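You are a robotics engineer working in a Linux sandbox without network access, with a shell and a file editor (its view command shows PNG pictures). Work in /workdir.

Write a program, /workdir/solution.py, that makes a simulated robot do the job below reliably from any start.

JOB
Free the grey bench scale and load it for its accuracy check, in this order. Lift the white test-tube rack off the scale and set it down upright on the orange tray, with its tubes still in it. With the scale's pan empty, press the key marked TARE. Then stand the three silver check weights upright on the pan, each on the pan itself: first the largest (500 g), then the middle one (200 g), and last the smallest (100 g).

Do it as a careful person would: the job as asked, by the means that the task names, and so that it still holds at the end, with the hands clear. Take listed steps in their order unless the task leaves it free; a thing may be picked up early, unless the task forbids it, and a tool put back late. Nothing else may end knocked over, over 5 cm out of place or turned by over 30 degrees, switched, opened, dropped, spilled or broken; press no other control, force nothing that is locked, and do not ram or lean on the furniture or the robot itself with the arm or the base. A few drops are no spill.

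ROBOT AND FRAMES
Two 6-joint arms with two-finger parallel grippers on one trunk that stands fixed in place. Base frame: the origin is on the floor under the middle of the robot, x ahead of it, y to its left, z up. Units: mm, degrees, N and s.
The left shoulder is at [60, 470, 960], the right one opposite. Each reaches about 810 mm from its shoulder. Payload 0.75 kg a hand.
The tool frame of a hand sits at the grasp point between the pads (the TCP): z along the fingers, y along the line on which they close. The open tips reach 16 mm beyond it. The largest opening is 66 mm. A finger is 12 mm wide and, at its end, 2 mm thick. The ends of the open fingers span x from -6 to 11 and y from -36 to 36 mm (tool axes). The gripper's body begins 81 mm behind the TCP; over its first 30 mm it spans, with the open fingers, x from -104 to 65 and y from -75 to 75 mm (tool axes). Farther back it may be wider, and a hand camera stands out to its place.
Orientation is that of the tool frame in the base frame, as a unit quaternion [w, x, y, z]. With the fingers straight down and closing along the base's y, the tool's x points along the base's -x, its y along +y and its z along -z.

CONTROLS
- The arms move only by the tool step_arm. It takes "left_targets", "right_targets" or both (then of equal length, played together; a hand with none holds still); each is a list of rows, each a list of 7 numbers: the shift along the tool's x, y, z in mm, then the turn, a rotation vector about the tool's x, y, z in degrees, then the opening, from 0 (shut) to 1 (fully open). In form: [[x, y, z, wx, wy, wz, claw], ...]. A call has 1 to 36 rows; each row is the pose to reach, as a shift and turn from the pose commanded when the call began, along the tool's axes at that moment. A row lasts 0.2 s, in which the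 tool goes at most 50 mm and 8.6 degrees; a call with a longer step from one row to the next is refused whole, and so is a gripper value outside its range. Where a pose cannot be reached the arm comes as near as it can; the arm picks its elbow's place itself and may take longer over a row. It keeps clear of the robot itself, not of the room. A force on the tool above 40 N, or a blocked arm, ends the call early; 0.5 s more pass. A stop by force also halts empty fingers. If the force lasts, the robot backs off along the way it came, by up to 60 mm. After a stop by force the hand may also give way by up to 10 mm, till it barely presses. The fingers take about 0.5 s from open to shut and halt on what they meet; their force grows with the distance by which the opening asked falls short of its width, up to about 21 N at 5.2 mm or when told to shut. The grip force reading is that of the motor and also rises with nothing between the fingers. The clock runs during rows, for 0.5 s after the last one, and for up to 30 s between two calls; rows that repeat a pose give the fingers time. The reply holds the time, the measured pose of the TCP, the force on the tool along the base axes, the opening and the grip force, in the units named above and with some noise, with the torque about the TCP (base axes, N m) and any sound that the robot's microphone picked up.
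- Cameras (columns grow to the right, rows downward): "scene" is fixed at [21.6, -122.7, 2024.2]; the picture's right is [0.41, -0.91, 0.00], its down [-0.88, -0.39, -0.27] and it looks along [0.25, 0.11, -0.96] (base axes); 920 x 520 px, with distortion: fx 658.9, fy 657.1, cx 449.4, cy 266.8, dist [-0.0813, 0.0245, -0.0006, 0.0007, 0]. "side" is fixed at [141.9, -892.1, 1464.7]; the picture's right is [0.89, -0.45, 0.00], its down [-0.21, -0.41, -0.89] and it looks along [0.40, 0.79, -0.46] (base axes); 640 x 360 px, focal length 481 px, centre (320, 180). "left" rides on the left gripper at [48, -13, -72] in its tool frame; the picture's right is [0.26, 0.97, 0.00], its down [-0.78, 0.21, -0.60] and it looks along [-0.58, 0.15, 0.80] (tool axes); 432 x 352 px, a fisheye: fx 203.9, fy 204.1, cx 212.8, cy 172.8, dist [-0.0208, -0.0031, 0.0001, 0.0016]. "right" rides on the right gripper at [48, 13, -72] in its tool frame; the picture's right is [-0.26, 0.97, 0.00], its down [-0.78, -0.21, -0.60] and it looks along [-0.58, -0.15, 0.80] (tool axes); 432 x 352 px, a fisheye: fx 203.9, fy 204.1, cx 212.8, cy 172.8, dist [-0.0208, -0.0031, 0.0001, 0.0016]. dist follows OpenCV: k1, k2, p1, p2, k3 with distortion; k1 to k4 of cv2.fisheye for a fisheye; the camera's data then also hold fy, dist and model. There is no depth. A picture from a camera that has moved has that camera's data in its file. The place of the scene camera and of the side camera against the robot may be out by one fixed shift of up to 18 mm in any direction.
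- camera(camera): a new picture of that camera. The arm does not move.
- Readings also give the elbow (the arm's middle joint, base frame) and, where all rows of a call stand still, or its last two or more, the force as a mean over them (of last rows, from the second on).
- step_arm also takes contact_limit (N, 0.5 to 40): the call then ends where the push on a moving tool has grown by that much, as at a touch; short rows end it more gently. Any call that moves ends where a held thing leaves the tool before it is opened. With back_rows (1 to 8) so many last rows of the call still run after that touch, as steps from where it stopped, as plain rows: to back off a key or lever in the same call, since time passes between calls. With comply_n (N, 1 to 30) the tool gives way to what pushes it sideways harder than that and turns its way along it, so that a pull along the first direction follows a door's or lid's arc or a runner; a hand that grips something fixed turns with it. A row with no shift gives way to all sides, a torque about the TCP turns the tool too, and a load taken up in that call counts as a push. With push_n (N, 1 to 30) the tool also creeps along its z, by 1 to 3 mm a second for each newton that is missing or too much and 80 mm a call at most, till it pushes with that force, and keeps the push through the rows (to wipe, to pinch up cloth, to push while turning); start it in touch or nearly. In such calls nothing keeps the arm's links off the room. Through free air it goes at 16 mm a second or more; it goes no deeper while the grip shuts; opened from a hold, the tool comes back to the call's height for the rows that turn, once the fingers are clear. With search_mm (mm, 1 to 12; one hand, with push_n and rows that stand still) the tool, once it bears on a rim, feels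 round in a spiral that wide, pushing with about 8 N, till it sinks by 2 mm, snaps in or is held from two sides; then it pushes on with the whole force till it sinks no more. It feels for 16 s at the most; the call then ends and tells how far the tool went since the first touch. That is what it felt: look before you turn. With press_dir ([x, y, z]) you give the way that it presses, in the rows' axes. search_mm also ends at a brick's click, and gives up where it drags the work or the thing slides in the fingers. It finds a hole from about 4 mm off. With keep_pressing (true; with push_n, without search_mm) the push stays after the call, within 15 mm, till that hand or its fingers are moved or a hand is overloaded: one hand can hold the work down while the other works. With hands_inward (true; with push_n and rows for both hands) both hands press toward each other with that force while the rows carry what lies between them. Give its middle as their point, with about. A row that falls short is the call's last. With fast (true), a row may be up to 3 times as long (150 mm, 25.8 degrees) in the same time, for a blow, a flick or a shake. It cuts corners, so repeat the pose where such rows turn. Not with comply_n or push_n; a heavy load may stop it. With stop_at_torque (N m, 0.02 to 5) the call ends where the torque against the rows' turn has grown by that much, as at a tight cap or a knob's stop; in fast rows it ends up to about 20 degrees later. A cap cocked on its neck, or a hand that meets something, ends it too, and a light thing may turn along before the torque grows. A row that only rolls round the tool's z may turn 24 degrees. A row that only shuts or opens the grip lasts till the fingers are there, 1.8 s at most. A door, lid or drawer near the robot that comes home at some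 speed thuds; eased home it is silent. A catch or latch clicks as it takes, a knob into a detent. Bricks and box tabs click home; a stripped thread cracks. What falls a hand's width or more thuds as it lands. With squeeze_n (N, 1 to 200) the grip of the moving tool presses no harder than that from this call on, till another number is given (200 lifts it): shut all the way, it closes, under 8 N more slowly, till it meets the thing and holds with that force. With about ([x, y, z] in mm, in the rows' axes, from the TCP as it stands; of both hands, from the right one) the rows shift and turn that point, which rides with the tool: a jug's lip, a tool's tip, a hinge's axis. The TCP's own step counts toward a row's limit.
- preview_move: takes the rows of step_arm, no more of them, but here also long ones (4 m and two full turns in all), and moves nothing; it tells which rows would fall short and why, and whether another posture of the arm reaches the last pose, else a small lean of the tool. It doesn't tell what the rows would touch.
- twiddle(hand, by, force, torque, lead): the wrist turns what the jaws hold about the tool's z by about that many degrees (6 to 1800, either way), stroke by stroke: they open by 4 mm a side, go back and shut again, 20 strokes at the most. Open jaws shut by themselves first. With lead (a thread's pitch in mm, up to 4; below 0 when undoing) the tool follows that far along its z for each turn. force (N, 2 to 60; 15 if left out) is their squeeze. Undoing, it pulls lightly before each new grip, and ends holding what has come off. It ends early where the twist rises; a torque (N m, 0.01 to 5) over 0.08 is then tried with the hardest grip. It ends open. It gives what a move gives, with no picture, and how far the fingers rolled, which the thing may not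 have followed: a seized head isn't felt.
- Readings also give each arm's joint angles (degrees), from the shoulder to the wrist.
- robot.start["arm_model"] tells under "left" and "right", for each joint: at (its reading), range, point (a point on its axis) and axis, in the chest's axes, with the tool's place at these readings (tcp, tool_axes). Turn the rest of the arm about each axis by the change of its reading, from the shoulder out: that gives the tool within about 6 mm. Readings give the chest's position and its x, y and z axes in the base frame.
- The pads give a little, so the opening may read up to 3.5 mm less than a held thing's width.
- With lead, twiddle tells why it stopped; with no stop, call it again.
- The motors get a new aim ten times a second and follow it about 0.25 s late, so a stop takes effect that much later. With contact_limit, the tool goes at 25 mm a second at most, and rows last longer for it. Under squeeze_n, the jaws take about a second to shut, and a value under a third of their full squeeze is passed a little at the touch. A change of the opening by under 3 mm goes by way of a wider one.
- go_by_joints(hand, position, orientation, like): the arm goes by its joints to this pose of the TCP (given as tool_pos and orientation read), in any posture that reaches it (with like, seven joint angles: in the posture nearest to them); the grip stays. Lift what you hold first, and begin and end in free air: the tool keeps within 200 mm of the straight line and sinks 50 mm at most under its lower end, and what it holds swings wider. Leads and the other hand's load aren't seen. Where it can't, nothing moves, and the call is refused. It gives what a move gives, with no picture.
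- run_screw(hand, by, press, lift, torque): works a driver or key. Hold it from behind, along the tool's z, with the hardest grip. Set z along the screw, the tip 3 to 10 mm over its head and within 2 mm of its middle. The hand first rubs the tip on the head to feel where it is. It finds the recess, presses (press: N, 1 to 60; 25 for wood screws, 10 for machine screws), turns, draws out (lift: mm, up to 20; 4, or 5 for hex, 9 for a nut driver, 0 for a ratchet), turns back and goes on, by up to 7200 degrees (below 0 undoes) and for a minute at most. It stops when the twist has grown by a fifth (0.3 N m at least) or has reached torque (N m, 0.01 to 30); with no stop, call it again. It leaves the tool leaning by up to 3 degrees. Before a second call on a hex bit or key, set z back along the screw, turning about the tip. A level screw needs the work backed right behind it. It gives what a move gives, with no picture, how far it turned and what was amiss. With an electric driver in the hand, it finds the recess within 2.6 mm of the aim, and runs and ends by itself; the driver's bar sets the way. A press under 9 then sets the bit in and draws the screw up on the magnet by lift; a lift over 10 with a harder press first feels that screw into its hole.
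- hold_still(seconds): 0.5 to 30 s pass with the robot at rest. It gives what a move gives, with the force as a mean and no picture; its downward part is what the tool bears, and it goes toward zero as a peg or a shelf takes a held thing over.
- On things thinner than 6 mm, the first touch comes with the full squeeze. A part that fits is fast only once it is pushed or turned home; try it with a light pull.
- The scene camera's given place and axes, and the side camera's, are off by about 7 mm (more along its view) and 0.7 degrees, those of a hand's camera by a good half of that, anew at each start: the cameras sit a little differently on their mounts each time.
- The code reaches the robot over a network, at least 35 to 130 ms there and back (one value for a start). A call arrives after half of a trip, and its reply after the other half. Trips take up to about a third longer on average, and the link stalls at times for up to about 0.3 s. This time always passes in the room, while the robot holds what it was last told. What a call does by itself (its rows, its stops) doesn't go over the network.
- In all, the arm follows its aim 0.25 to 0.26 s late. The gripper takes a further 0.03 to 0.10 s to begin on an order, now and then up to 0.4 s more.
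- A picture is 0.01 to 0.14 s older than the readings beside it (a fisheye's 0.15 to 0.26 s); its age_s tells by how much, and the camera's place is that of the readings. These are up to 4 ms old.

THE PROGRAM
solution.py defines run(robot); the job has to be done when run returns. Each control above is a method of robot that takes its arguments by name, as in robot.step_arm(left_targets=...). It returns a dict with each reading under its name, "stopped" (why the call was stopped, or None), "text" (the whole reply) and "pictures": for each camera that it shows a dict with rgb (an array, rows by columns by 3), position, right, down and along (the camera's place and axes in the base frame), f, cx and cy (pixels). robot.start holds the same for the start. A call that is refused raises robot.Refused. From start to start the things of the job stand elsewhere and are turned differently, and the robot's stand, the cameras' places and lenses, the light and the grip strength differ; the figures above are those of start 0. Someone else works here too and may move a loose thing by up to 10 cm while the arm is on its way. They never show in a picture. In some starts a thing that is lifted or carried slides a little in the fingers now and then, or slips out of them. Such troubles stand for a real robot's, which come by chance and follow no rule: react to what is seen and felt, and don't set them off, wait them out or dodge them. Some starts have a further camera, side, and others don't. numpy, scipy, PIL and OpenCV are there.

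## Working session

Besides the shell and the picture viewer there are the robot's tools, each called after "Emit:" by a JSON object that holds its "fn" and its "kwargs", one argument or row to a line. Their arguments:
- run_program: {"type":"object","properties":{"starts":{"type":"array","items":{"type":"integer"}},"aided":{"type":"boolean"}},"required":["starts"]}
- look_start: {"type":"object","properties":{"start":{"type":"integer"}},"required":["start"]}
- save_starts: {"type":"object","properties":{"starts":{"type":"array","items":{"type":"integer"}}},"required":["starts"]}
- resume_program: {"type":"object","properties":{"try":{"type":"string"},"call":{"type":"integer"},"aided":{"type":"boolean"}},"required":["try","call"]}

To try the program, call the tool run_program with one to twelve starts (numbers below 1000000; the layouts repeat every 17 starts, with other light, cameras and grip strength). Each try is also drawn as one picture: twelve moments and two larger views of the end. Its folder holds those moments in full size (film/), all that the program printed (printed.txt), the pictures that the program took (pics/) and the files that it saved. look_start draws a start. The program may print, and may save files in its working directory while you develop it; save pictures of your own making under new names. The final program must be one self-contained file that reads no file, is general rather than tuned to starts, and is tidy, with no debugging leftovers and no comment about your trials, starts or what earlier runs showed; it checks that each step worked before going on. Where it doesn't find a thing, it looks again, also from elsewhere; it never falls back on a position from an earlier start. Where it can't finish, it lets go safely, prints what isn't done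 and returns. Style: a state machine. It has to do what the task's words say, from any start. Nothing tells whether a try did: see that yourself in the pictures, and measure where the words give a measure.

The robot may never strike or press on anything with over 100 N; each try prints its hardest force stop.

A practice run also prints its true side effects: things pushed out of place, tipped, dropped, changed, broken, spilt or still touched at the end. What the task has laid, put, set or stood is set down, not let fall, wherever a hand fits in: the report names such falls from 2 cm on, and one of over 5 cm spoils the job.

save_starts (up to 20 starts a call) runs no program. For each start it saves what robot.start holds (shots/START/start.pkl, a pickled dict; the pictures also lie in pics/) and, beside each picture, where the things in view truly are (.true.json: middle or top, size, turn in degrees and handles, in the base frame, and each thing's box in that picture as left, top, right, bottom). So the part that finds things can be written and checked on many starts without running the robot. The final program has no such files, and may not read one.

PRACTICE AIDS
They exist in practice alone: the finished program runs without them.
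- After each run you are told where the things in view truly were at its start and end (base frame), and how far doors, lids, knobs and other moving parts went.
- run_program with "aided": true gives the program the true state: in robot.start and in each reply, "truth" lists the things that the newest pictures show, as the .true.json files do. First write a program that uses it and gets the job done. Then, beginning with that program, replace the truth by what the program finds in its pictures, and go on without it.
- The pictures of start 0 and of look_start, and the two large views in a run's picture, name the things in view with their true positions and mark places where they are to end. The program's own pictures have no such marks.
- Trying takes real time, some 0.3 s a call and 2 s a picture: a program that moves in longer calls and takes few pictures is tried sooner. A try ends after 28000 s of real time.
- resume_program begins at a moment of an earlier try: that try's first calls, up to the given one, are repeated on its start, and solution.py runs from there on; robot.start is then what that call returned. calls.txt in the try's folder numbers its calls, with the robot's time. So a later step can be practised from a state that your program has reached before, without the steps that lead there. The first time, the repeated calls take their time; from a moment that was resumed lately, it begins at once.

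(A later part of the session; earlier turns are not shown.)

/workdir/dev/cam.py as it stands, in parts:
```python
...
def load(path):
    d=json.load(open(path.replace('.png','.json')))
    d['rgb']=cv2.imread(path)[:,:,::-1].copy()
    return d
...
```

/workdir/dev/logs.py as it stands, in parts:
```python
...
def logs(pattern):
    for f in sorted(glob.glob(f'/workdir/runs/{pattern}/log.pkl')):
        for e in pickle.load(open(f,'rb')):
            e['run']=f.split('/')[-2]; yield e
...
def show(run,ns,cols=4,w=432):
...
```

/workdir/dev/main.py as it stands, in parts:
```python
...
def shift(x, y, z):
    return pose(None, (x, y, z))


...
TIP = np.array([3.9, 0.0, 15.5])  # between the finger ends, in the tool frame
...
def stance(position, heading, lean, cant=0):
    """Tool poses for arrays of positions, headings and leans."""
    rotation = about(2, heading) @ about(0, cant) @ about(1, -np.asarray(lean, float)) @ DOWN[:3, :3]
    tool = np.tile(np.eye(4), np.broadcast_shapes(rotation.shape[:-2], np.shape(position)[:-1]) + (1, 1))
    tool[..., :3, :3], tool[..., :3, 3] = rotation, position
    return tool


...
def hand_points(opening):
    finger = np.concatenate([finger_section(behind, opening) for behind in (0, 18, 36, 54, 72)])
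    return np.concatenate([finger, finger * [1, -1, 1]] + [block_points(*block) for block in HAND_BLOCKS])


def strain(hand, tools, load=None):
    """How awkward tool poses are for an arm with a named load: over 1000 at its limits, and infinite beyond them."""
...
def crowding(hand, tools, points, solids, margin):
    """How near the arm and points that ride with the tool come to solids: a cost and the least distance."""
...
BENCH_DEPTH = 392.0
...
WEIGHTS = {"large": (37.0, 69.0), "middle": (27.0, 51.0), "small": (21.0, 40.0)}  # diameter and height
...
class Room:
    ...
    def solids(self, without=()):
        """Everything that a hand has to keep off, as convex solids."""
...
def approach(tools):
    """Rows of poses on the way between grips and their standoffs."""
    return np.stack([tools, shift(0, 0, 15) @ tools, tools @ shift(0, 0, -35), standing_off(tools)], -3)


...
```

```bash
cd /workdir; cat dev/parts/e_hand.py dev/parts/b_fingers.py; cat dev/t_61.py dev/t_plan5.py
```

```text
STAGE = 60.0  # how far a load is carried between checks of the grip


class Trouble(Exception):
    """A step did not work."""


class Link:
    """The robot, the newest readings that it gave, and the sounds that it has heard."""

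    def __init__(self, robot):
        self.robot, self.readings, self.sounds = robot, robot.start, ""

    def step(self, name, rows):
        """Plays rows on one arm; tells why they ended early, if they did."""
        try:
            self.readings = self.robot.step_arm(**{name + "_targets": rows})
        except self.robot.Refused as refusal:
            raise Trouble(f"a move of the {name} hand was refused: {refusal}") from refusal
        self.sounds += str(self.readings.get("heard") or "")
        return "fell short" if "out of reach" in self.readings["text"] else self.readings["stopped"]

    def picture(self, camera):
        return self.robot.camera(camera=camera)["pictures"][camera]


@dataclass
class Load:
    """What a hand holds."""

    name: str
    block: tuple  # two corners of the block that it fills
    held: np.ndarray  # its pose in the tool frame
    refuge: np.ndarray  # a pose in which it can be put down if all else fails
    troubles: int = 0


class Hand:
    """One arm with its gripper and camera. Its poses are the readings, corrected by what it has seen."""

    def __init__(self, link, name):
        self.link, self.name = link, name
        start = link.robot.start
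        self.base = np.add(start["chest position"], start["arm_model"][name]["point"][1])
        self.shoulder = self.base  # where the arm stands as the scene camera has it
        self.bias = np.zeros(6)  # true joint angles less their readings
        self.sightings = {}
        self.glance = None  # the joints at the last picture
        self.load = None
        self.opening = FULL_OPENING  # how far the fingers were last opened
        self.aim, self.claw, self.sag = self.joints, 1.0, JOINT_SAG
        self.stated_mount = inverse(reading_pose(start, name)) @ View(start["pictures"][name]).pose
        self.mount, self.mount_quality = calibrate_mount(start["pictures"][name], self.stated_mount, self.width)

    @property
    def joints(self):
        mirror = np.array([-1, 1, 1, -1, 1, -1]) if self.name == "left" else 1
        coarse = np.delete(self.link.readings[self.name + "_joint angles"], 2) * mirror
        fine = backward(self.base, reading_pose(self.link.readings, self.name))
        return fine if np.abs(fine - coarse).max() < 2 else coarse

    @property
    def width(self):
        return self.link.readings[self.name + "_grip_width"]

    @property
    def tool(self):
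        return forward(self.shoulder, self.joints + self.bias)[0]

    def points(self):
        """Points all over the hand and its load, in the tool frame."""
        points = hand_points(self.width)
        return np.r_[points, apply(self.load.held, block_points(*self.load.block, 35))] if self.load else points

    def solve(self, tool):
        """The joint readings at which the tool is at a pose."""
        return backward(self.shoulder, tool) - self.bias

    def send(self, aims, claws):
        """Plays joint aims as rows."""
        while len(aims):
            steps = inverse(forward(self.base, self.aim)[0]) @ forward(self.base, np.array(aims[:36]))[0]
            rows = [[*map(float, twist(step)), float(claw)] for step, claw in zip(steps, claws)]
            rows = list(itertools.takewhile(lambda row: np.linalg.norm(row[3:6]) < 160, rows))
            stopped = self.link.step(self.name, rows)
            self.aim, self.claw = aims[len(rows) - 1], rows[-1][6]
            aims, claws = aims[len(rows):], claws[len(rows):]
            if stopped or np.abs(self.joints - self.aim - self.sag).max() > 8:
                self.aim = self.joints - self.sag
                raise Trouble(f"the {self.name} hand {stopped or 'stayed behind'}")

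    def follow(self, tools, speed):
        """Moves through tool poses at so many mm a second, leading each joint by its friction and sag."""
        path = np.vstack([self.joints, self.solve(tools)])
        if np.isnan(path).any():
            raise Trouble(f"the {self.name} hand cannot reach that far")
        trail = path[0] - self.aim
        self.sag = np.clip(self.sag, trail - 1.3 * JOINT_FRICTION, trail + 1.3 * JOINT_FRICTION)
        low, high = np.minimum(trail, self.sag - JOINT_FRICTION), np.maximum(trail, self.sag + JOINT_FRICTION)
        lengths = [max(distance, 6.5 * angle) + 1e-6 for distance, angle in map(gap, [self.tool, *tools], tools)]
        way = np.r_[0, np.cumsum(lengths)]
        phase = np.linspace(0, 1, int(way[-1] * 1.5 / (0.2 * speed)) + 2)
        eased = way[-1] * phase ** 2 * (3 - 2 * phase)
        path = np.stack([np.interp(eased, way, column) for column in path.T], 1)
        aims = []
        for last, q in zip(path, path[1:]):
            trail = np.clip(trail - 1.2 * (q - last), low, high)
            aims.append(np.clip(q - trail, *(JOINT_RANGE + [1, -1]).T))
        self.send(aims + aims[-1:], [self.claw] * len(path))

    def carry(self, tools, speed):
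        """Follows tool poses in short stages, and halts if the load slips."""
        width = self.width
        way = np.cumsum([gap(a, b)[0] for a, b in zip([self.tool, *tools], tools)]) // STAGE
        for stage in np.unique(way):
            self.follow(tools[way == stage], speed)
            if abs(self.width - width) > 3:
                raise Trouble(f"the load of the {self.name} hand slipped")

    def move(self, goal, speed=100):
        """Moves straight to a pose."""
        here = self.tool
        step = twist(inverse(here) @ goal)
        count = int(max(np.linalg.norm(step[:3]) / 10, np.linalg.norm(step[3:]) / 3)) + 1
        self.follow(np.array([here @ untwist(step * k / count) for k in range(1, count + 1)]), speed)

    def settle(self, goal, tolerance=1.0, speed=60):
        """Moves to a pose and corrects what the soft joints leave over."""
        for _ in range(6):
            self.move(goal, speed)
            distance, angle = gap(self.tool, goal)
            if distance < tolerance and angle < tolerance:
                break

    def grip(self, opening, rows=3):
        """Opens or shuts the fingers to so many mm."""
        self.opening = opening or self.opening
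        if self.claw == opening / FULL_OPENING:
            return
        claws = np.linspace(self.claw, opening / FULL_OPENING, rows + 1)[1:]
        self.send([self.aim] * (rows + 2), [*claws, claws[-1], claws[-1]])

    def feel(self, direction, reach):
        """Creeps along a direction till the hand stays behind; tells whether it did within reach."""
        for _ in range(int(reach / 3)):
            before = self.tool
            self.move(shift(*3 * np.array(direction)) @ before, 20)
            if (self.tool - before)[:3, 3] @ direction < 1.2:
                return True
        return False

    def look(self, zoom=1):
        picture = self.link.picture(self.name)
        if self.mount_quality < 0.95 and self.claw > 0.5:
            mount, quality = calibrate_mount(picture, self.stated_mount, self.width)
            if quality > self.mount_quality:
                self.mount, self.mount_quality = mount, quality
        self.glance = self.joints
        view = View(picture, self.tool @ self.mount, zoom)
        mask_fingers(view, self.tool, self.width)
        return view

    def hide_in(self, view):
        """Marks what lies behind this hand as out of another camera's view."""
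        for block in (*HAND_BLOCKS, FINGER_BLOCK):
            view.hide(block_points(*block), self.tool, 5 if view.fisheye else 8)

    def learn(self, name, seen, known, spread):
        """Corrects the readings from a thing in the last picture whose pose is known to a spread; gives its pose after that."""
        relative = inverse(forward(self.shoulder, self.glance + self.bias)[0]) @ seen
        sightings = self.sightings | {name: (self.glance, relative, inverse(known), np.array(spread))}

        def misfit(v):
            shoulder = self.base + [*v[6:], 0]
            errors = [twist(reference @ forward(shoulder, joints + v[:6])[0] @ thing) / sigma
                      for joints, thing, reference, sigma in sightings.values()]
            astray = forward(self.base, self.glance + v[:6])[0] - forward(self.base, self.glance)[0]
            return np.concatenate(errors + [v / [1.5, 0.8, 0.8, 3, 2.5, 4, 15, 15], astray[:3, 3] / 7])

        fit = least_squares(misfit, np.r_[self.bias, (self.shoulder - self.base)[:2]], loss="soft_l1", f_scale=2)
        if np.abs(fit.fun).max() > 12:
            raise Trouble(f"what the {self.name} hand sees does not agree with its readings")
        self.sightings, self.bias, self.shoulder = sightings, fit.x[:6], self.base + [*fit.x[6:], 0]
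        return forward(self.shoulder, self.glance + self.bias)[0] @ relative


# ---------------------------------------------------------------- the fingers in a hand's picture

FULL_OPENING = 66.0
TIP = np.array([3.9, 0.0, 15.5])  # between the finger ends, in the tool frame


def finger_section(behind, opening):
    """Corners of the finger on the +y side, so far behind its end: inner back, inner front, outer front, outer back."""
    back, front = -0.75 - 0.347 * behind, 8.66 + 0.208 * behind
    inner, outer = opening / 2 + 0.091 * behind, opening / 2 + 1.5 + 0.411 * behind
    z = TIP[2] - behind
    return np.array([[back, inner, z], [front, inner, z], [front, outer, z], [back, outer, z]])


def mask_fingers(view, tool, opening):
    """Marks what the fingers hide as out of view."""
    sections = np.array([finger_section(behind, opening) for behind in (0, 15, 30, 42, 55, 70, 85)])
    sections[4:, 1:3, 0] += 9  # the knuckle
    for side, k in itertools.product((1, -1), range(len(sections) - 1)):
        view.hide(sections[k:k + 2] * [1, side, 1], tool)


def finger_outline(opening):
    """Points on the outline of both fingers as the hand's camera sees it, and the lines' directions."""
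    root, end, far = (finger_section(behind, opening) for behind in (0, 2, 40))
    edges = [(end[0], far[0], 10), (end[2], far[2] * 0.7 + end[2] * 0.3, 8),
             (root[0] + [2, 0, 0], root[1] - [3, 0, 0], 5)]
    points = np.concatenate([np.linspace(a, b, n) for a, b, n in edges])
    tangents = np.concatenate([np.tile(unit(b - a), (n, 1)) for a, b, n in edges])
    return np.r_[points, points * [1, -1, 1]], np.r_[tangents, tangents * [1, -1, 1]]


def calibrate_mount(picture, stated, opening):
    """The camera's pose in the tool frame, found from the fingers' outline, and the share of it that was seen."""
    view = View(picture, stated)
    root = ndimage.gaussian_filter(np.sqrt(view.grey), 0.7)
    points, tangents = finger_outline(opening)
    cores = np.c_[np.full(len(points), 2.5), np.sign(points[:, 1]) * (opening / 2 + 5), np.full(len(points), -8)]
    normal = normals(view, np.eye(4), points, tangents)
    normal *= np.sign(((view.pixels(points) - view.pixels(cores)) * normal).sum(1))[:, None]

    def edge(pixels):
        rise = view.sample(root, pixels + 0.8 * normal) - view.sample(root, pixels - 0.8 * normal)
        return rise * (view.sample(root, pixels - 2.5 * normal) < 11)

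    steps = lattice(*[np.arange(-12, 12.1)] * 3).reshape(-1, 3)
    scores = np.clip(edge(view.pixels(points + steps[:, None])), -1, 2).mean(1) - 0.0005 * (steps ** 2).sum(1)
    tool = shift(*steps[scores.argmax()])
    for reach in (3, 2):
        tries = view.pixels(points, tool) + np.arange(-reach, reach + 0.1, 0.2)[:, None, None] * normal
        rise = edge(tries)
        found, weight = tries[rise.argmax(0), np.arange(len(points))], np.clip(rise.max(0) / 2, 0, 1) ** 2
        tool = fit_pose(lambda t: ((view.pixels(points, t) - found) * normal).sum(1) * weight / 0.3,
                        tool, [4, 4, 4, 0.2, 0.2, 0.2])
    return inverse(tool) @ stated, np.mean(edge(view.pixels(points, tool)) > 1)
from logs import *
snap=pickle.load(open('/workdir/runs/022_start61/snap.pkl','rb'))
job=pickle.loads(snap[135][1]); room=job.room; hand=job.hands[0]; size='middle'
W=room.weights[size]; print(W[:3,3]-room.pan[:3,3],room.front+BENCH_DEPTH-W[0,3])
names=['bench','frame','switch box','scale','pan','tray','rack','large','small']
for up in (0,8,14,22):
  for play in (20,12):
    res=[]
    for lean in range(-24,56,4):
        T=shift(0,0,up)@W@weight_grips(size,np.arange(0,360,5),lean)
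        pts=np.r_[hand_points(WEIGHTS[size][0]+play)]
        ways=approach(shift(0,0,2.5)@T)
        st=strain(hand,ways).max(-1); ok=st<1000
        if ok.any():
            least=crowding(hand,ways[ok],pts,room.solids((size,'bench')),25)[1].min(-1)
            i=least.argmax(); k=np.flatnonzero(ok)[i]
            res.append((least[i],lean,k*5,st[k],ways[k]))
    res.sort(key=lambda r:-r[0])
    print(up,play,[(round(r[0],1),r[1],int(r[2]),round(r[3],1)) for r in res[:3]])
    r=res[0]; S=room.solids((size,))
    print('    ',[np.round(crowding(hand,r[4],pts,[s],25)[1]).tolist() for s in S[1:5]])
from t_plan2 import *
cases=[r for r in pickle.load(open('feas.pkl','rb')) if r[5] is None]+[(10,'middle',[162,-122])]
def one(c):
    s,size,xy=c[:3]; hands,room=setup(s); room.weights[size]=W=shift(*(room.pan[:2,3]+xy),BENCH); d,h=WEIGHTS[size]; out=[]
    for up in (0,.15,.3):
      for play in (20,10):
        best=(-99,)
        for hand in hands:
          for lean in range(-24,72,4):
            T=shift(0,0,up*h)@W@weight_grips(size,np.arange(0,360,5),lean)
            ways=approach(shift(0,0,2.5)@T); st=strain(hand,ways).max(-1); ok=st<1000
            if ok.any():
                least=crowding(hand,ways[ok],hand_points(d+play),room.solids((size,)),25)[1].min(-1)
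                best=max(best,(round(float(least.max()),1),lean,int(np.flatnonzero(ok)[least.argmax()]*5)))
        out.append(best)
    return c[:3],out
with Pool(2) as p:
    for r in p.map(one,cases): print(r)
```

```bash
cd /workdir; ls runs/023_start78 runs/023_start78/film; cat runs/023_start78/printed.txt | tail -20; ls runs/023_start78/pics | tail -20; cat dev/logs.py; cat dev/wrap.py
```

```text
runs/023_start78:
calls.txt
film
film.png
log.pkl
pics
printed.txt
snap.pkl
solution.py
start.pkl
steps.pkl
trace.txt

runs/023_start78/film:
00_0s.png
01_57s.png
02_140s.png
03_208s.png
04_283s.png
05_346s.png
06_405s.png
07_548s.png
08_610s.png
09_624s.png
10_824s.png
11_832s.png
[119] take_weight: the middle weight is not where it was seen
[124] take_weight: the middle weight is out of reach
[126] take_weight: the middle weight is out of reach
[150] find_weights: weights not found: middle
[153] take_weight: the middle weight is out of reach
[155] take_weight: the middle weight is out of reach
[179] find_weights: weights not found: middle
[182] take_weight: the middle weight is out of reach
[184] take_weight: the middle weight is out of reach
[208] find_weights: weights not found: middle
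[211] take_weight: the middle weight is out of reach
[213] take_weight: the middle weight is out of reach
Not done: standing the middle weight on the pan, standing the small weight on the pan
calls 213
232_left.json
232_left.png
234_left.json
234_left.png
237_left.json
237_left.png
239_left.json
239_left.png
242_left.json
242_left.png
245_left.json
245_left.png
247_scene.json
247_scene.png
248_scene.json
248_scene.png
249_scene.json
249_scene.png
250_scene.json
250_scene.png
import sys,pickle,glob; sys.path.insert(0,'/workdir/dev')
from main import *
np.set_printoptions(precision=1,suppress=True,linewidth=200)
def logs(pattern):
    for f in sorted(glob.glob(f'/workdir/runs/{pattern}/log.pkl')):
        for e in pickle.load(open(f,'rb')):
            e['run']=f.split('/')[-2]; yield e
def view_of(e):
    if e['hand'] is None: return View(e['pic'],e.get('pose'),zoom=2)
    v=View(e['pic'],e['pose']); mask_fingers(v,e['tool'],e['width']); return v
def crop(v,c,half,k):
    g=lattice(np.arange(-half[1],half[1],1/k)+c[1],np.arange(-half[0],half[0],1/k)+c[0])[...,::-1]
    return cv2.remap(v.rgb,g.astype(np.float32),None,cv2.INTER_CUBIC).clip(0,255).astype(np.uint8)[:,:,::-1].copy()
def draw(im,px,c,half,k,col=(0,0,255),r=1):
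    for p in px.reshape(-1,2): cv2.circle(im,tuple(int(a) for a in np.round((p-c+half)*k)),r,col,-1)
def sheet(ims,cols,out='/workdir/dev/a.png'):
    ims=ims+[ims[0]*0]*(-len(ims)%cols)
    cv2.imwrite(out,np.vstack([np.hstack(ims[i:i+cols]) for i in range(0,len(ims),cols)]))
def show(run,ns,cols=4,w=432):
    ims=[]
    for e in logs(run):
        if e['n'] in ns or e['tag'] in ns:
            im=e['pic']['rgb'][:,:,::-1]
            if e['hand'] is None:
                v=view_of(e); P=e['truth'].get('scale pan'); c=v.pixels(np.array(P['top'])-[0,0,60]) if P else np.array([920,520]); im=crop(v,c,(432,352),.5)
            im=im.copy(); cv2.putText(im,f"{e['n']} {e['tag']}",(4,16),0,.5,(0,255,255),1); ims.append(cv2.resize(im,(w,w*352//432)))
    sheet(ims,min(cols,len(ims)))
def steps(run): return pickle.load(open(f'/workdir/runs/{run}/steps.pkl','rb'))
"""dev wrapper: runs main.Job unchanged, logging pictures (and truth, when aided) for offline study"""
import sys,pickle,time,traceback; sys.path.insert(0,'/workdir/dev')
import main
from main import *
LOG=[]; TH={}; N=[0]; STATE=['']; STEPS=[]
def note(rep):
    for t in rep.get('truth') or []: TH[t['name']]=t
import json,os,copy
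CFG=json.load(open('/workdir/dev/cfg.json')); JOB=[None]; SNAP={}
def sabotage(s,k):
    """dev only: lets the load go part way through a carry"""
    job=JOB[0]; (key,rows),=k.items(); h=job.holder
    todo=CFG.get('drop',{})
    if h is None or STATE[0] not in('carry_weight','carry_rack') or len(rows)<9: return
    name=h.load.name+('_'+h.name if h.load.name=='rack' else '')
    if name not in todo: return
    f=todo.pop(name)
    if f<0: f=np.random.default_rng(int(abs(sum(s.start['left_joint angles'])+sum(s.start['right_tool_pos']))*100)+len(name)+int(-f)).uniform(.2,.75)
    i=int(len(rows)*f); print('  sabotage',name,'call',N[0]+1,'row',i,'of',len(rows))
    for r in rows[i:i+2]: r[6]=min(1,(h.width+9)/66)
class Rob:
    def __init__(s,r): s.r=r; s.start=r.start; s.Refused=r.Refused; note(r.start)
    def step_arm(s,**k):
        sabotage(s,k)
        r=s.r.step_arm(**k); N[0]+=1
        STEPS.append(dict(n=N[0],state=STATE[0],**{a:b for a,b in r.items() if a not in('pictures','truth')}))
        if r.get('heard') and STATE[0]!='press_tare': print('  !',N[0],STATE[0],r['heard'])
        if 'short' in r['text'] or 'would meet' in r['text']: print('  !',N[0],STATE[0],[l[:110] for l in r['text'].split('\n') if 'short' in l or 'would meet' in l][:1])
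        return r
    def camera(s,**k):
        r=s.r.camera(**k); N[0]+=1; note(r); s.pic=r['pictures'][k['camera']]; return r
class Old:
    def __init__(s,r): s.start=pickle.load(open('/workdir/shots/0/start.pkl','rb'))
def snap(job,name):
    rb=job.link.robot; job.link.robot=None; bd=job.backdrop
    if bd is not None:
        job.backdrop=copy.copy(bd); job.backdrop.rgb=job.backdrop.clear=None; job.backdrop.grey=bd.grey.astype(np.uint8)
    SNAP[N[0]]=(name,pickle.dumps(job)); job.link.robot=rb; job.backdrop=bd
def run(robot):
    rb=Rob(robot); first=None
    if CFG.get('resume'):
        run_,n=CFG['resume']; first,blob=pickle.load(open(f'/workdir/runs/{run_}/snap.pkl','rb'))[n]
        job=pickle.loads(blob); job.link.robot=rb; N[0]=n
        if 'left_tool_pos' in robot.start: job.link.readings=robot.start
        rb.start=job.link.readings
        for k,v in vars(Job(Old(run_))).items():
            if k not in vars(job): setattr(job,k,v)
    else: job=Job(rb); pickle.dump(robot.start,open('start.pkl','wb'))
    JOB[0]=job
    import copy
    def entry(**k): LOG.append(dict(tag=STATE[0],pic=rb.pic,truth=dict(TH),n=N[0],room=copy.deepcopy(vars(job.room)),**k))
    look=Hand.look; scene=Job.scene_view
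    def look2(h,*a,**k):
        v=look(h,*a,**k); entry(hand=h.name,pose=v.pose,tool=h.tool,width=h.width,load=copy.deepcopy(h.load and vars(h.load)),bias=h.bias.copy(),shoulder=h.shoulder.copy()); return v
    learn=Hand.learn; ls=main.least_squares
    def learn2(h,name,*a):
        def ls2(*a,**k): r=ls(*a,**k); MIS.append((name,round(float(np.abs(r.fun).max()),1))); return r
        main.least_squares=ls2
        try: return learn(h,name,*a)
        finally: main.least_squares=ls
    Hand.learn=learn2; MIS=[]
    def scene2(j):
        v=scene(j); entry(hand=None,pose=v.pose); return v
    Hand.look=look2; Job.scene_view=scene2; trace=[]
    def wrap_state(name):
        f=getattr(Job,name)
        def g(j):
            STATE[0]=name; snap(j,name); trace.append(f'{name}@{N[0]}')
            try: return f(j)
            except Trouble: print(f'[{N[0]}]',end=' '); raise
            except ValueError: print(traceback.format_exc()[-600:]); raise
        g.__name__=name; setattr(Job,name,g); return name,f
    old=[wrap_state(n) for n in dir(Job) if n in ('survey find_weights take_rack carry_rack pass_rack set_rack find_tray press_tare take_weight carry_weight set_weight recover start_over').split()]
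    try:
        if first:
            sv=Job.survey; once=[getattr(job,first)]
            def survey(): del job.survey; return once[0]
            job.survey=survey
        job.run()
    except Exception: print(traceback.format_exc()[-900:])
    finally:
        Hand.look=look; Job.scene_view=scene; Hand.learn=learn
        for n,f in old: setattr(Job,n,f)
    print('calls',N[0]); open('trace.txt','w').write(' '.join(trace)+'\n'+str(MIS))
    pickle.dump(SNAP,open('snap.pkl','wb')); pickle.dump(LOG,open('log.pkl','wb')); pickle.dump(STEPS,open('steps.pkl','wb'))
```

View /workdir/runs/023_start78/film.png

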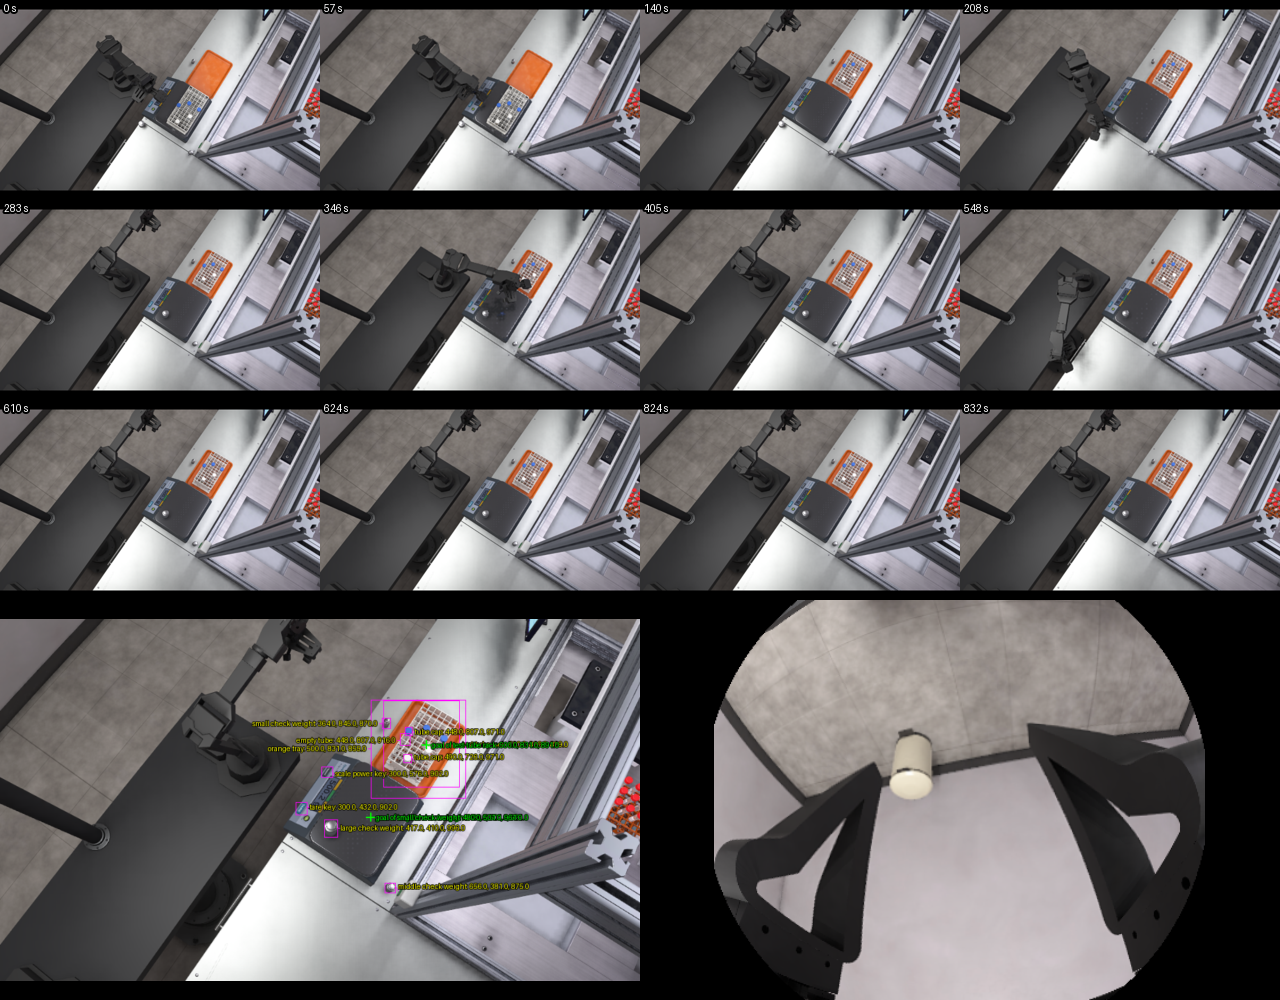

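```bash
cd /workdir/dev; cat > x.py <<'E'
from logs import *
for e in logs('023_start78'):
    if e['n']>100 and e['n']<160: print(e['n'],e['tag'],e['hand'], None if e['hand'] is None else e['tool'][:3,3])
e=list(logs('023_start78'))[-1]
for k,t in e['truth'].items(): print(k,{a:b for a,b in t.items() if a not in('name','box','boxes')})
E
python x.py | cut -c1-260; ls ../shots/10 ../shots/10/pics
```

```text
112 survey None None
113 find_weights None None
116 take_weight left [606.2 271.6 962.1]
119 take_weight left [629.7 296.1 903.7]
123 survey None None
124 find_weights None None
125 survey None None
126 find_weights None None
127 survey None None
128 find_weights None None
129 find_weights None None
131 find_weights left [470.  258.5 996.2]
133 find_weights left [ 346.5  481.5 1085.8]
135 find_weights left [ 257.4  189.9 1006.5]
137 find_weights left [421.5 199.1 970.7]
139 find_weights left [ 267.   738.7 1003.4]
141 find_weights left [ 438.3  529.  1090.3]
143 find_weights left [234.1  46.5 968.2]
145 find_weights left [424.1  97.3 930.2]
148 find_weights left [279.  902.2 965.2]
150 find_weights left [ 201.2  801.7 1055.9]
152 survey None None
153 find_weights None None
154 survey None None
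155 find_weights None None
156 survey None None
157 find_weights None None
158 find_weights None None
test-tube rack {'centre': [500.0, 836.0, 889.0], 'size': [127.0, 250.0, 70.0], 'yaw': 180.0, 'tilt': 0, 'foot_top_z': [854.0, 924.0], 'handles': [[500.0, 955.0, 906.0], [500.0, 716.0, 906.0]]}
orange tray {'centre': [500.0, 831.0, 859.0], 'size': [207.0, 309.0, 19.0], 'yaw': 0.0, 'tilt': 0, 'foot_top_z': [850.0, 869.0]}
tare key {'centre': [300.0, 432.0, 902.0], 'handles': [[299.0, 432.0, 904.0]], 'moves': 'slides', 'axis': [0.57, 0.0, -0.82], 'now': -0.0, 'shut_open': [0.0, 2.0]}
large check weight {'centre': [417.0, 410.0, 996.0], 'size': [37.0, 36.0, 69.0], 'yaw': -175.0, 'tilt': 0, 'foot_top_z': [962.0, 1031.0]}
scale pan {'top': [480.0, 501.0, 961.0], 'size': [280.0, 210.0], 'yaw': -90.0}
middle check weight {'centre': [656.0, 381.0, 875.0], 'size': [27.0, 26.0, 51.0], 'yaw': -53.0, 'tilt': 0, 'foot_top_z': [850.0, 901.0]}
small check weight {'centre': [364.0, 845.0, 870.0], 'size': [21.0, 21.0, 40.0], 'yaw': 138.0, 'tilt': 0, 'foot_top_z': [850.0, 890.0]}
tube cap {'centre': [490.0, 726.0, 971.0], 'size': [22.0, 22.0, 12.0], 'yaw': -135.0, 'tilt': 0, 'foot_top_z': [965.0, 977.0]}
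empty tube {'centre': [448.0, 807.0, 916.0], 'size': [17.0, 17.0, 118.0], 'yaw': -132.0, 'tilt': 0, 'foot_top_z': [857.0, 975.0]}
spray bottle trigger {'centre': [533.0, -570.0, 1075.0], 'handles': [[526.0, -570.0, 1070.0]], 'moves': 'turns', 'axis': [0.0, -1.0, 0.0], 'pivot': [537.0, -570.0, 1098.0], 'now': -0.0, 'shut_open': [0.0, 20.0]}
waste tube {'centre': [490.0, 726.0, 916.0], 'size': [17.0, 17.0, 118.0], 'yaw': -135.0, 'tilt': 0, 'foot_top_z': [857.0, 975.0]}
sponge {'centre': [365.0, -445.0, 866.0], 'corners': [[405.0, -481.0, 853.0], [383.0, -394.0, 853.0], [325.0, -409.0, 867.0], [347.0, -496.0, 879.0]], 'top_z': 882.0}
scale power key {'centre': [300.0, 576.0, 902.0], 'handles': [[299.0, 576.0, 904.0]], 'moves': 'slides', 'axis': [0.57, 0.0, -0.82], 'now': -0.0, 'shut_open': [0.0, 2.0]}
bench scale {'centre': [446.0, 501.0, 906.0], 'size': [300.0, 324.0, 112.0], 'yaw': -90.0, 'tilt': 0, 'foot_top_z': [850.0, 962.0]}
balance tube {'centre': [531.0, 785.0, 916.0], 'size': [17.0, 17.0, 118.0], 'yaw': 134.0, 'tilt': 0, 'foot_top_z': [857.0, 975.0]}
cell light button {'centre': [658.0, 340.0, 1140.0], 'handles': [[656.0, 340.0, 1140.0]], 'moves': 'slides', 'axis': [1.0, 0.0, 0.0], 'now': -0.0, 'shut_open': [0.0, 2.0]}
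top drawer {'centre': [519.0, 75.0, 736.0], 'handles': [[272.0, 75.0, 752.0]], 'moves': 'slides', 'axis': [-1.0, 0.0, 0.0], 'now': 0.0, 'shut_open': [0.0, 475.0]}
second drawer {'centre': [519.0, 75.0, 603.0], 'handles': [[272.0, 75.0, 618.0]], 'moves': 'slides', 'axis': [-1.0, 0.0, 0.0], 'now': 0.0, 'shut_open': [0.0, 475.0]}
vortex mixer key {'centre': [759.0, -35.0, 876.0], 'handles': [[757.0, -35.0, 876.0]], 'moves': 'slides', 'axis': [1.0, 0.0, 0.0], 'now': -0.0, 'shut_open': [0.0, 2.0]}
vortex cup {'centre': [830.0, -35.0, 955.0], 'moves': 'slides', 'axis': [0.0, 0.0, -1.0], 'now': -0.0, 'shut_open': [0.0, 3.0]}
vortex mixer {'centre': [830.0, -35.0, 895.0], 'size': [116.0, 140.0, 90.0], 'yaw': -90.0, 'tilt': 0, 'foot_top_z': [850.0, 940.0]}
lab beaker {'centre': [570.0, -120.0, 897.0], 'size': [75.0, 71.0, 95.0], 'yaw': -90.0, 'tilt': 0, 'foot_top_z': [850.0, 945.0]}
stirring rod {'centre': [355.0, -150.0, 853.0], 'size': [250.0, 7.0, 7.0], 'yaw': -84.0, 'tilt': 0, 'foot_top_z': [850.0, 857.0]}
flask of water {'centre': [580.0, -240.0, 922.0], 'size': [84.0, 84.0, 145.0], 'yaw': -90.0, 'tilt': 0, 'foot_top_z': [850.0, 995.0]}
../shots/10:
pics
start.pkl

../shots/10/pics:
000_left.json
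000_left.png
000_left.true.json
000_right.json
000_right.png
000_right.true.json
000_scene.json
000_scene.png
000_scene.true.json
000_side.json
000_side.png
000_side.true.json
```

```bash
cd /workdir/dev; cat > x.py <<'E'
from logs import *
show('023_start78',[116,119,131,137,141,145],3,640)
E
python x.py
```

```text
(no output)
```

View /workdir/dev/a.png

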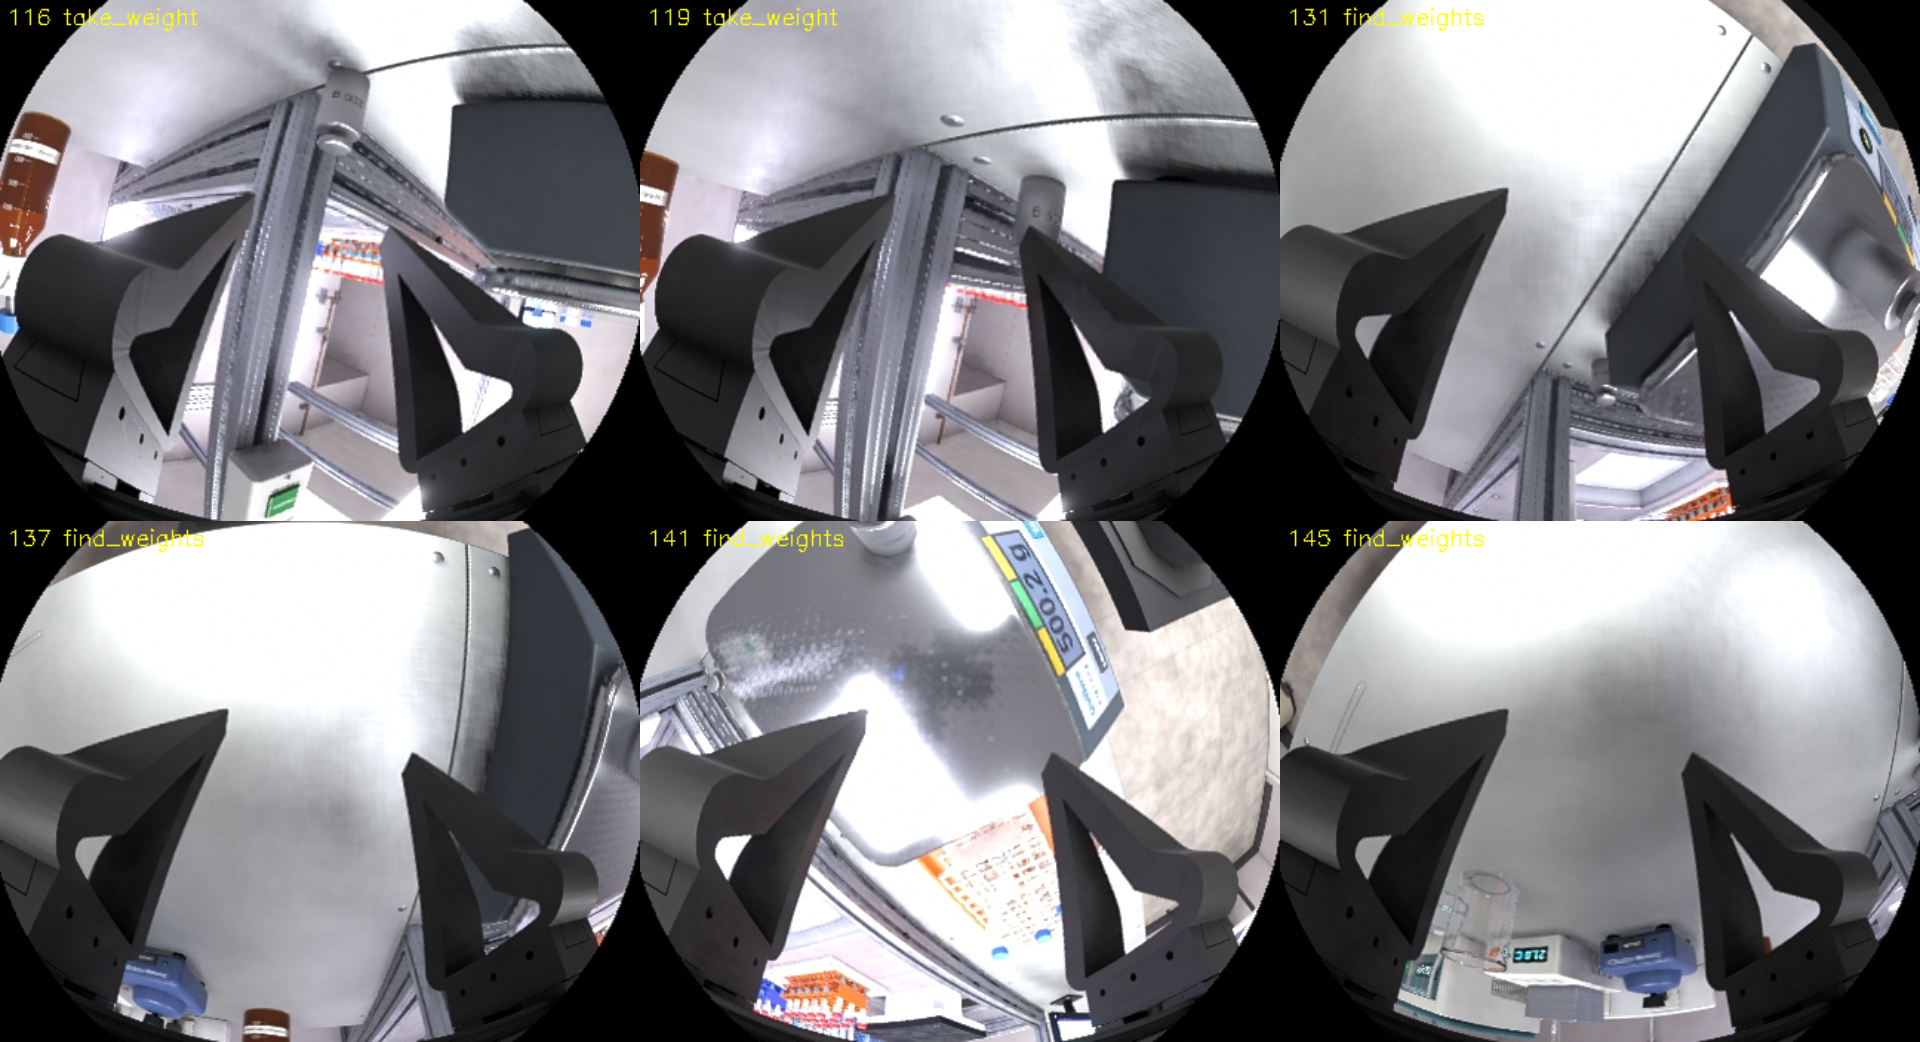

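```bash
cd /workdir/dev; cat t_plan2.py t_plan4.py; cat > t_61b.py <<'E'
from logs import *
for run,n in (('022_start61',135),('023_start78',124)):
    snap=pickle.load(open(f'/workdir/runs/{run}/snap.pkl','rb'))
    job=pickle.loads(snap[n][1]); room=job.room; hand=job.hands[0]; size='middle'
    W=room.weights[size]; print(run,W[:3,3]-room.pan[:3,3],room.front+BENCH_DEPTH-W[0,3])
    for up in (0,12,26,32):
      for cants in ([0],[-12,12],[-24,24]):
        res=[]
        for cant in cants:
          for lean in range(-32,76,4):
            T=shift(0,0,up)@W@stance([0, 0, 0.2 * WEIGHTS[size][1] + 13], np.arange(0,360,5), lean,cant) @ shift(-TIP[0], 0, 6 - TIP[2])
            pts=np.r_[hand_points(WEIGHTS[size][0]+12)]
            ways=approach(shift(0,0,2.5)@T)
            st=strain(hand,ways).max(-1); ok=st<1000
            if ok.any():
                least=crowding(hand,ways[ok],pts,room.solids((size,)),25)[1].min(-1)
                i=least.argmax(); k=np.flatnonzero(ok)[i]
                res.append((least[i],lean,k*5,cant,st[k],ways[k]))
        res.sort(key=lambda r:-r[0])
        print(up,[(round(float(r[0]),1),r[1],int(r[2]),r[3],round(float(r[4]),1)) for r in res[:4]])
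E
python t_61b.py
```

```text
from t_plan import *
import main
from multiprocessing import Pool
def span(h,t): return np.linalg.norm(t[:3,3]-200*t[:3,2]-h.shoulder)
def setup(s):
    rb=R(); rb.start=pickle.load(open(f'/workdir/shots/{s}/start.pkl','rb')); room=room_of(truth(s))
    hands=[Hand(Link(rb),n) for n in ('left','right')]; room.rack=room.beds()[0]; return hands,room
def do(hands,room,size):
    out=[]; C=[]; pt=main.plan_transfer
    def p2(*a): r=pt(*a); C.append(round(r[0],1)); return r
    for k in range(3):
        res=reserve(hands,room,list(WEIGHTS)[list(WEIGHTS).index(size)+1:])
        main.plan_transfer=p2; C.clear(); plan=plan_weight(hands,room,size,res); main.plan_transfer=pt
        if plan is None: out.append('NONE'); break
        h,t,p,_=plan; room.weights[size]=at_rest(p@inverse(t)@room.weights[size])
        out.append(f"{h.name[0]} {[float(c) for c in C]} L{polar(h,t)[4]:.0f} s{span(h,t):.0f}/{span(h,p):.0f} ->{(room.weights[size]-room.pan)[:2,3]}")
        if room.on_pan(size): break
    return size[0]+': '+' THEN '.join(out)
def one(s):
    hands,room=setup(s); t0=time.time()
    return f"{s} "+' | '.join(do(hands,room,size) for size in WEIGHTS)+f' {time.time()-t0:.0f}s'
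if __name__=='__main__':
    with Pool(2) as p:
        for r in p.map(one,range(17)): print(r)
from t_plan2 import *
def one(s):
    hands,room=setup(s); rng=np.random.default_rng(s); out=[]
    for size in WEIGHTS:
        w0=room.weights[size]; d=WEIGHTS[size][0]; free=room.bench_points(4,d/2+3)
        dist=np.linalg.norm((free-w0[:3,3])[:,:2],axis=1); free=free[(dist>40)&(dist<100)]
        for o in room.weights:
            if o!=size: free=free[np.linalg.norm((free-room.weights[o][:3,3])[:,:2],axis=1)>d/2+WEIGHTS[o][0]/2+3]
        for p in free[rng.choice(len(free),10)]:
            room.weights[size]=shift(*p); keep=dict(room.weights)
            C=[]; pt=main.plan_transfer
            def p2(*a): r=pt(*a); C.append(round(float(r[0]),1)); return r
            main.plan_transfer=p2; plan=plan_weight(hands,room,size,np.zeros((0,3))); main.plan_transfer=pt
            least=None
            if plan: least=round(float(crowding(plan[0],approach(plan[1]),hand_points(d+PLAY),room.solids((size,'bench')),25)[1].min()))
            out.append((s,size,(p-room.pan[:3,3])[:2].round().tolist(),round(room.front+BENCH_DEPTH-p[0]),C,least))
        room.weights[size]=w0; do(hands,room,size)
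    return out
with Pool(2) as p: R_=sum(p.map(one,range(17),1),[])
pickle.dump(R_,open('feas.pkl','wb'))
print(len(R_),'none',sum(r[5] is None for r in R_),'tight',sum(r[5] is not None and r[5]<7 for r in R_))
for r in R_:
    if r[5] is None or r[5]<7: print(r)
022_start61 [ 161.3 -122.2 -111. ] 52.71529363321224
0 [(-3.2, -4, 180, 0, 6.8), (-4.7, 40, 65, 0, 4.4), (-5.0, -32, 245, 0, 4.8), (-6.0, 44, 65, 0, 4.3)]
0 [(-4.0, 52, 60, 12, 6.4), (-4.6, -12, 195, -12, 5.5), (-4.7, 56, 60, 12, 5.7), (-5.1, -8, 190, -12, 7.2)]
0 [(-2.7, -12, 185, -24, 6.4), (-3.0, 8, 140, -24, 7.1), (-3.6, 16, 125, -24, 7.1), (-3.7, 12, 130, -24, 6.4)]
12 [(1.3, -8, 180, 0, 4.8), (-4.3, 72, 70, 0, 7.6), (-4.6, -28, 245, 0, 5.1), (-4.7, 40, 65, 0, 4.4)]
12 [(-0.3, -8, 175, -12, 5.5), (-2.1, 0, 140, -12, 5.8), (-2.2, -12, 195, -12, 5.9), (-2.3, -4, 145, -12, 4.3)]
12 [(1.8, -8, 175, -24, 6.4), (0.9, -16, 190, -24, 5.4), (-0.3, 4, 145, -24, 6.2), (-1.4, 8, 140, -24, 7.3)]
26 [(6.8, -12, 180, 0, 3.4), (2.2, -8, 180, 0, 5.5), (-2.0, -16, 160, 0, 2.1), (-3.4, 44, 70, 0, 6.8)]
26 [(5.3, -12, 180, -12, 4.4), (2.2, -8, 180, -12, 6.8), (1.7, -16, 185, -12, 3.0), (1.4, -8, 185, 12, 4.0)]
26 [(7.3, -12, 180, -24, 5.7), (4.1, -8, 170, -24, 5.7), (3.8, -16, 190, -24, 6.1), (1.3, -20, 195, -24, 5.2)]
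32 [(4.0, -12, 180, 0, 3.6), (3.9, -16, 180, 0, 2.2), (2.2, -8, 180, 0, 5.8), (-2.2, -20, 200, 0, 1.5)]
32 [(4.6, -16, 185, -12, 3.2), (2.3, -12, 175, -12, 4.1), (2.3, -12, 185, 12, 2.6), (2.2, -8, 180, -12, 7.2)]
32 [(7.8, -12, 180, -24, 6.0), (6.9, -16, 185, -24, 4.9), (4.5, -20, 195, -24, 5.4), (2.0, -24, 195, -24, 3.4)]
023_start78 [ 177.  -119.7 -111. ] 35.95440696776029
0 [(-4.2, 68, 65, 0, 5.4), (-6.4, 64, 65, 0, 5.3), (-6.8, 44, 60, 0, 3.5), (-7.2, 56, 65, 0, 5.3)]
0 [(-4.0, 64, 60, 12, 5.8), (-4.4, 64, 70, -12, 5.0), (-5.3, 52, 55, 12, 4.9), (-5.5, 56, 55, 12, 4.3)]
0 [(-5.9, -24, 195, -24, 3.9), (-6.3, 48, 85, -24, 5.4), (-7.0, 60, 80, -24, 6.5), (-7.2, -20, 190, -24, 4.5)]
12 [(-0.6, 72, 65, 0, 5.5), (-3.0, 68, 65, 0, 5.4), (-3.8, 64, 65, 0, 5.3), (-4.3, 60, 65, 0, 5.3)]
12 [(-4.0, 64, 60, 12, 5.8), (-4.1, 68, 60, 12, 5.3), (-4.4, 72, 60, 12, 4.8), (-4.4, 64, 70, -12, 5.0)]
12 [(-2.4, -28, 195, -24, 2.4), (-3.4, -32, 205, -24, 3.4), (-4.7, 0, 135, -24, 3.2), (-5.1, 4, 130, -24, 3.8)]
26 [(-0.5, -24, 205, 0, 1.5), (-0.6, 72, 65, 0, 5.5), (-0.6, 68, 65, 0, 5.4), (-2.4, 64, 65, 0, 5.3)]
26 [(-0.6, -28, 200, -12, 1.8), (-1.4, 48, 70, -12, 3.2), (-1.6, 44, 70, -12, 2.9), (-1.6, -32, 205, -12, 1.6)]
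26 [(1.2, -32, 200, -24, 2.4), (-1.2, -28, 195, -24, 2.6), (-1.6, -8, 145, -24, 2.5), (-2.7, -24, 190, -24, 3.1)]
32 [(-0.5, -24, 205, 0, 1.6), (-0.6, 72, 65, 0, 5.5), (-0.6, 68, 65, 0, 5.4), (-2.4, 64, 65, 0, 5.3)]
32 [(1.0, -28, 200, -12, 1.9), (-0.3, 48, 70, -12, 3.3), (-1.1, -32, 200, -12, 1.4), (-1.3, -20, 185, -12, 2.6)]
32 [(1.2, -32, 200, -24, 2.5), (-0.6, -20, 180, -24, 3.0), (-1.1, -16, 170, -24, 3.0), (-1.2, -28, 195, -24, 2.8)]
```

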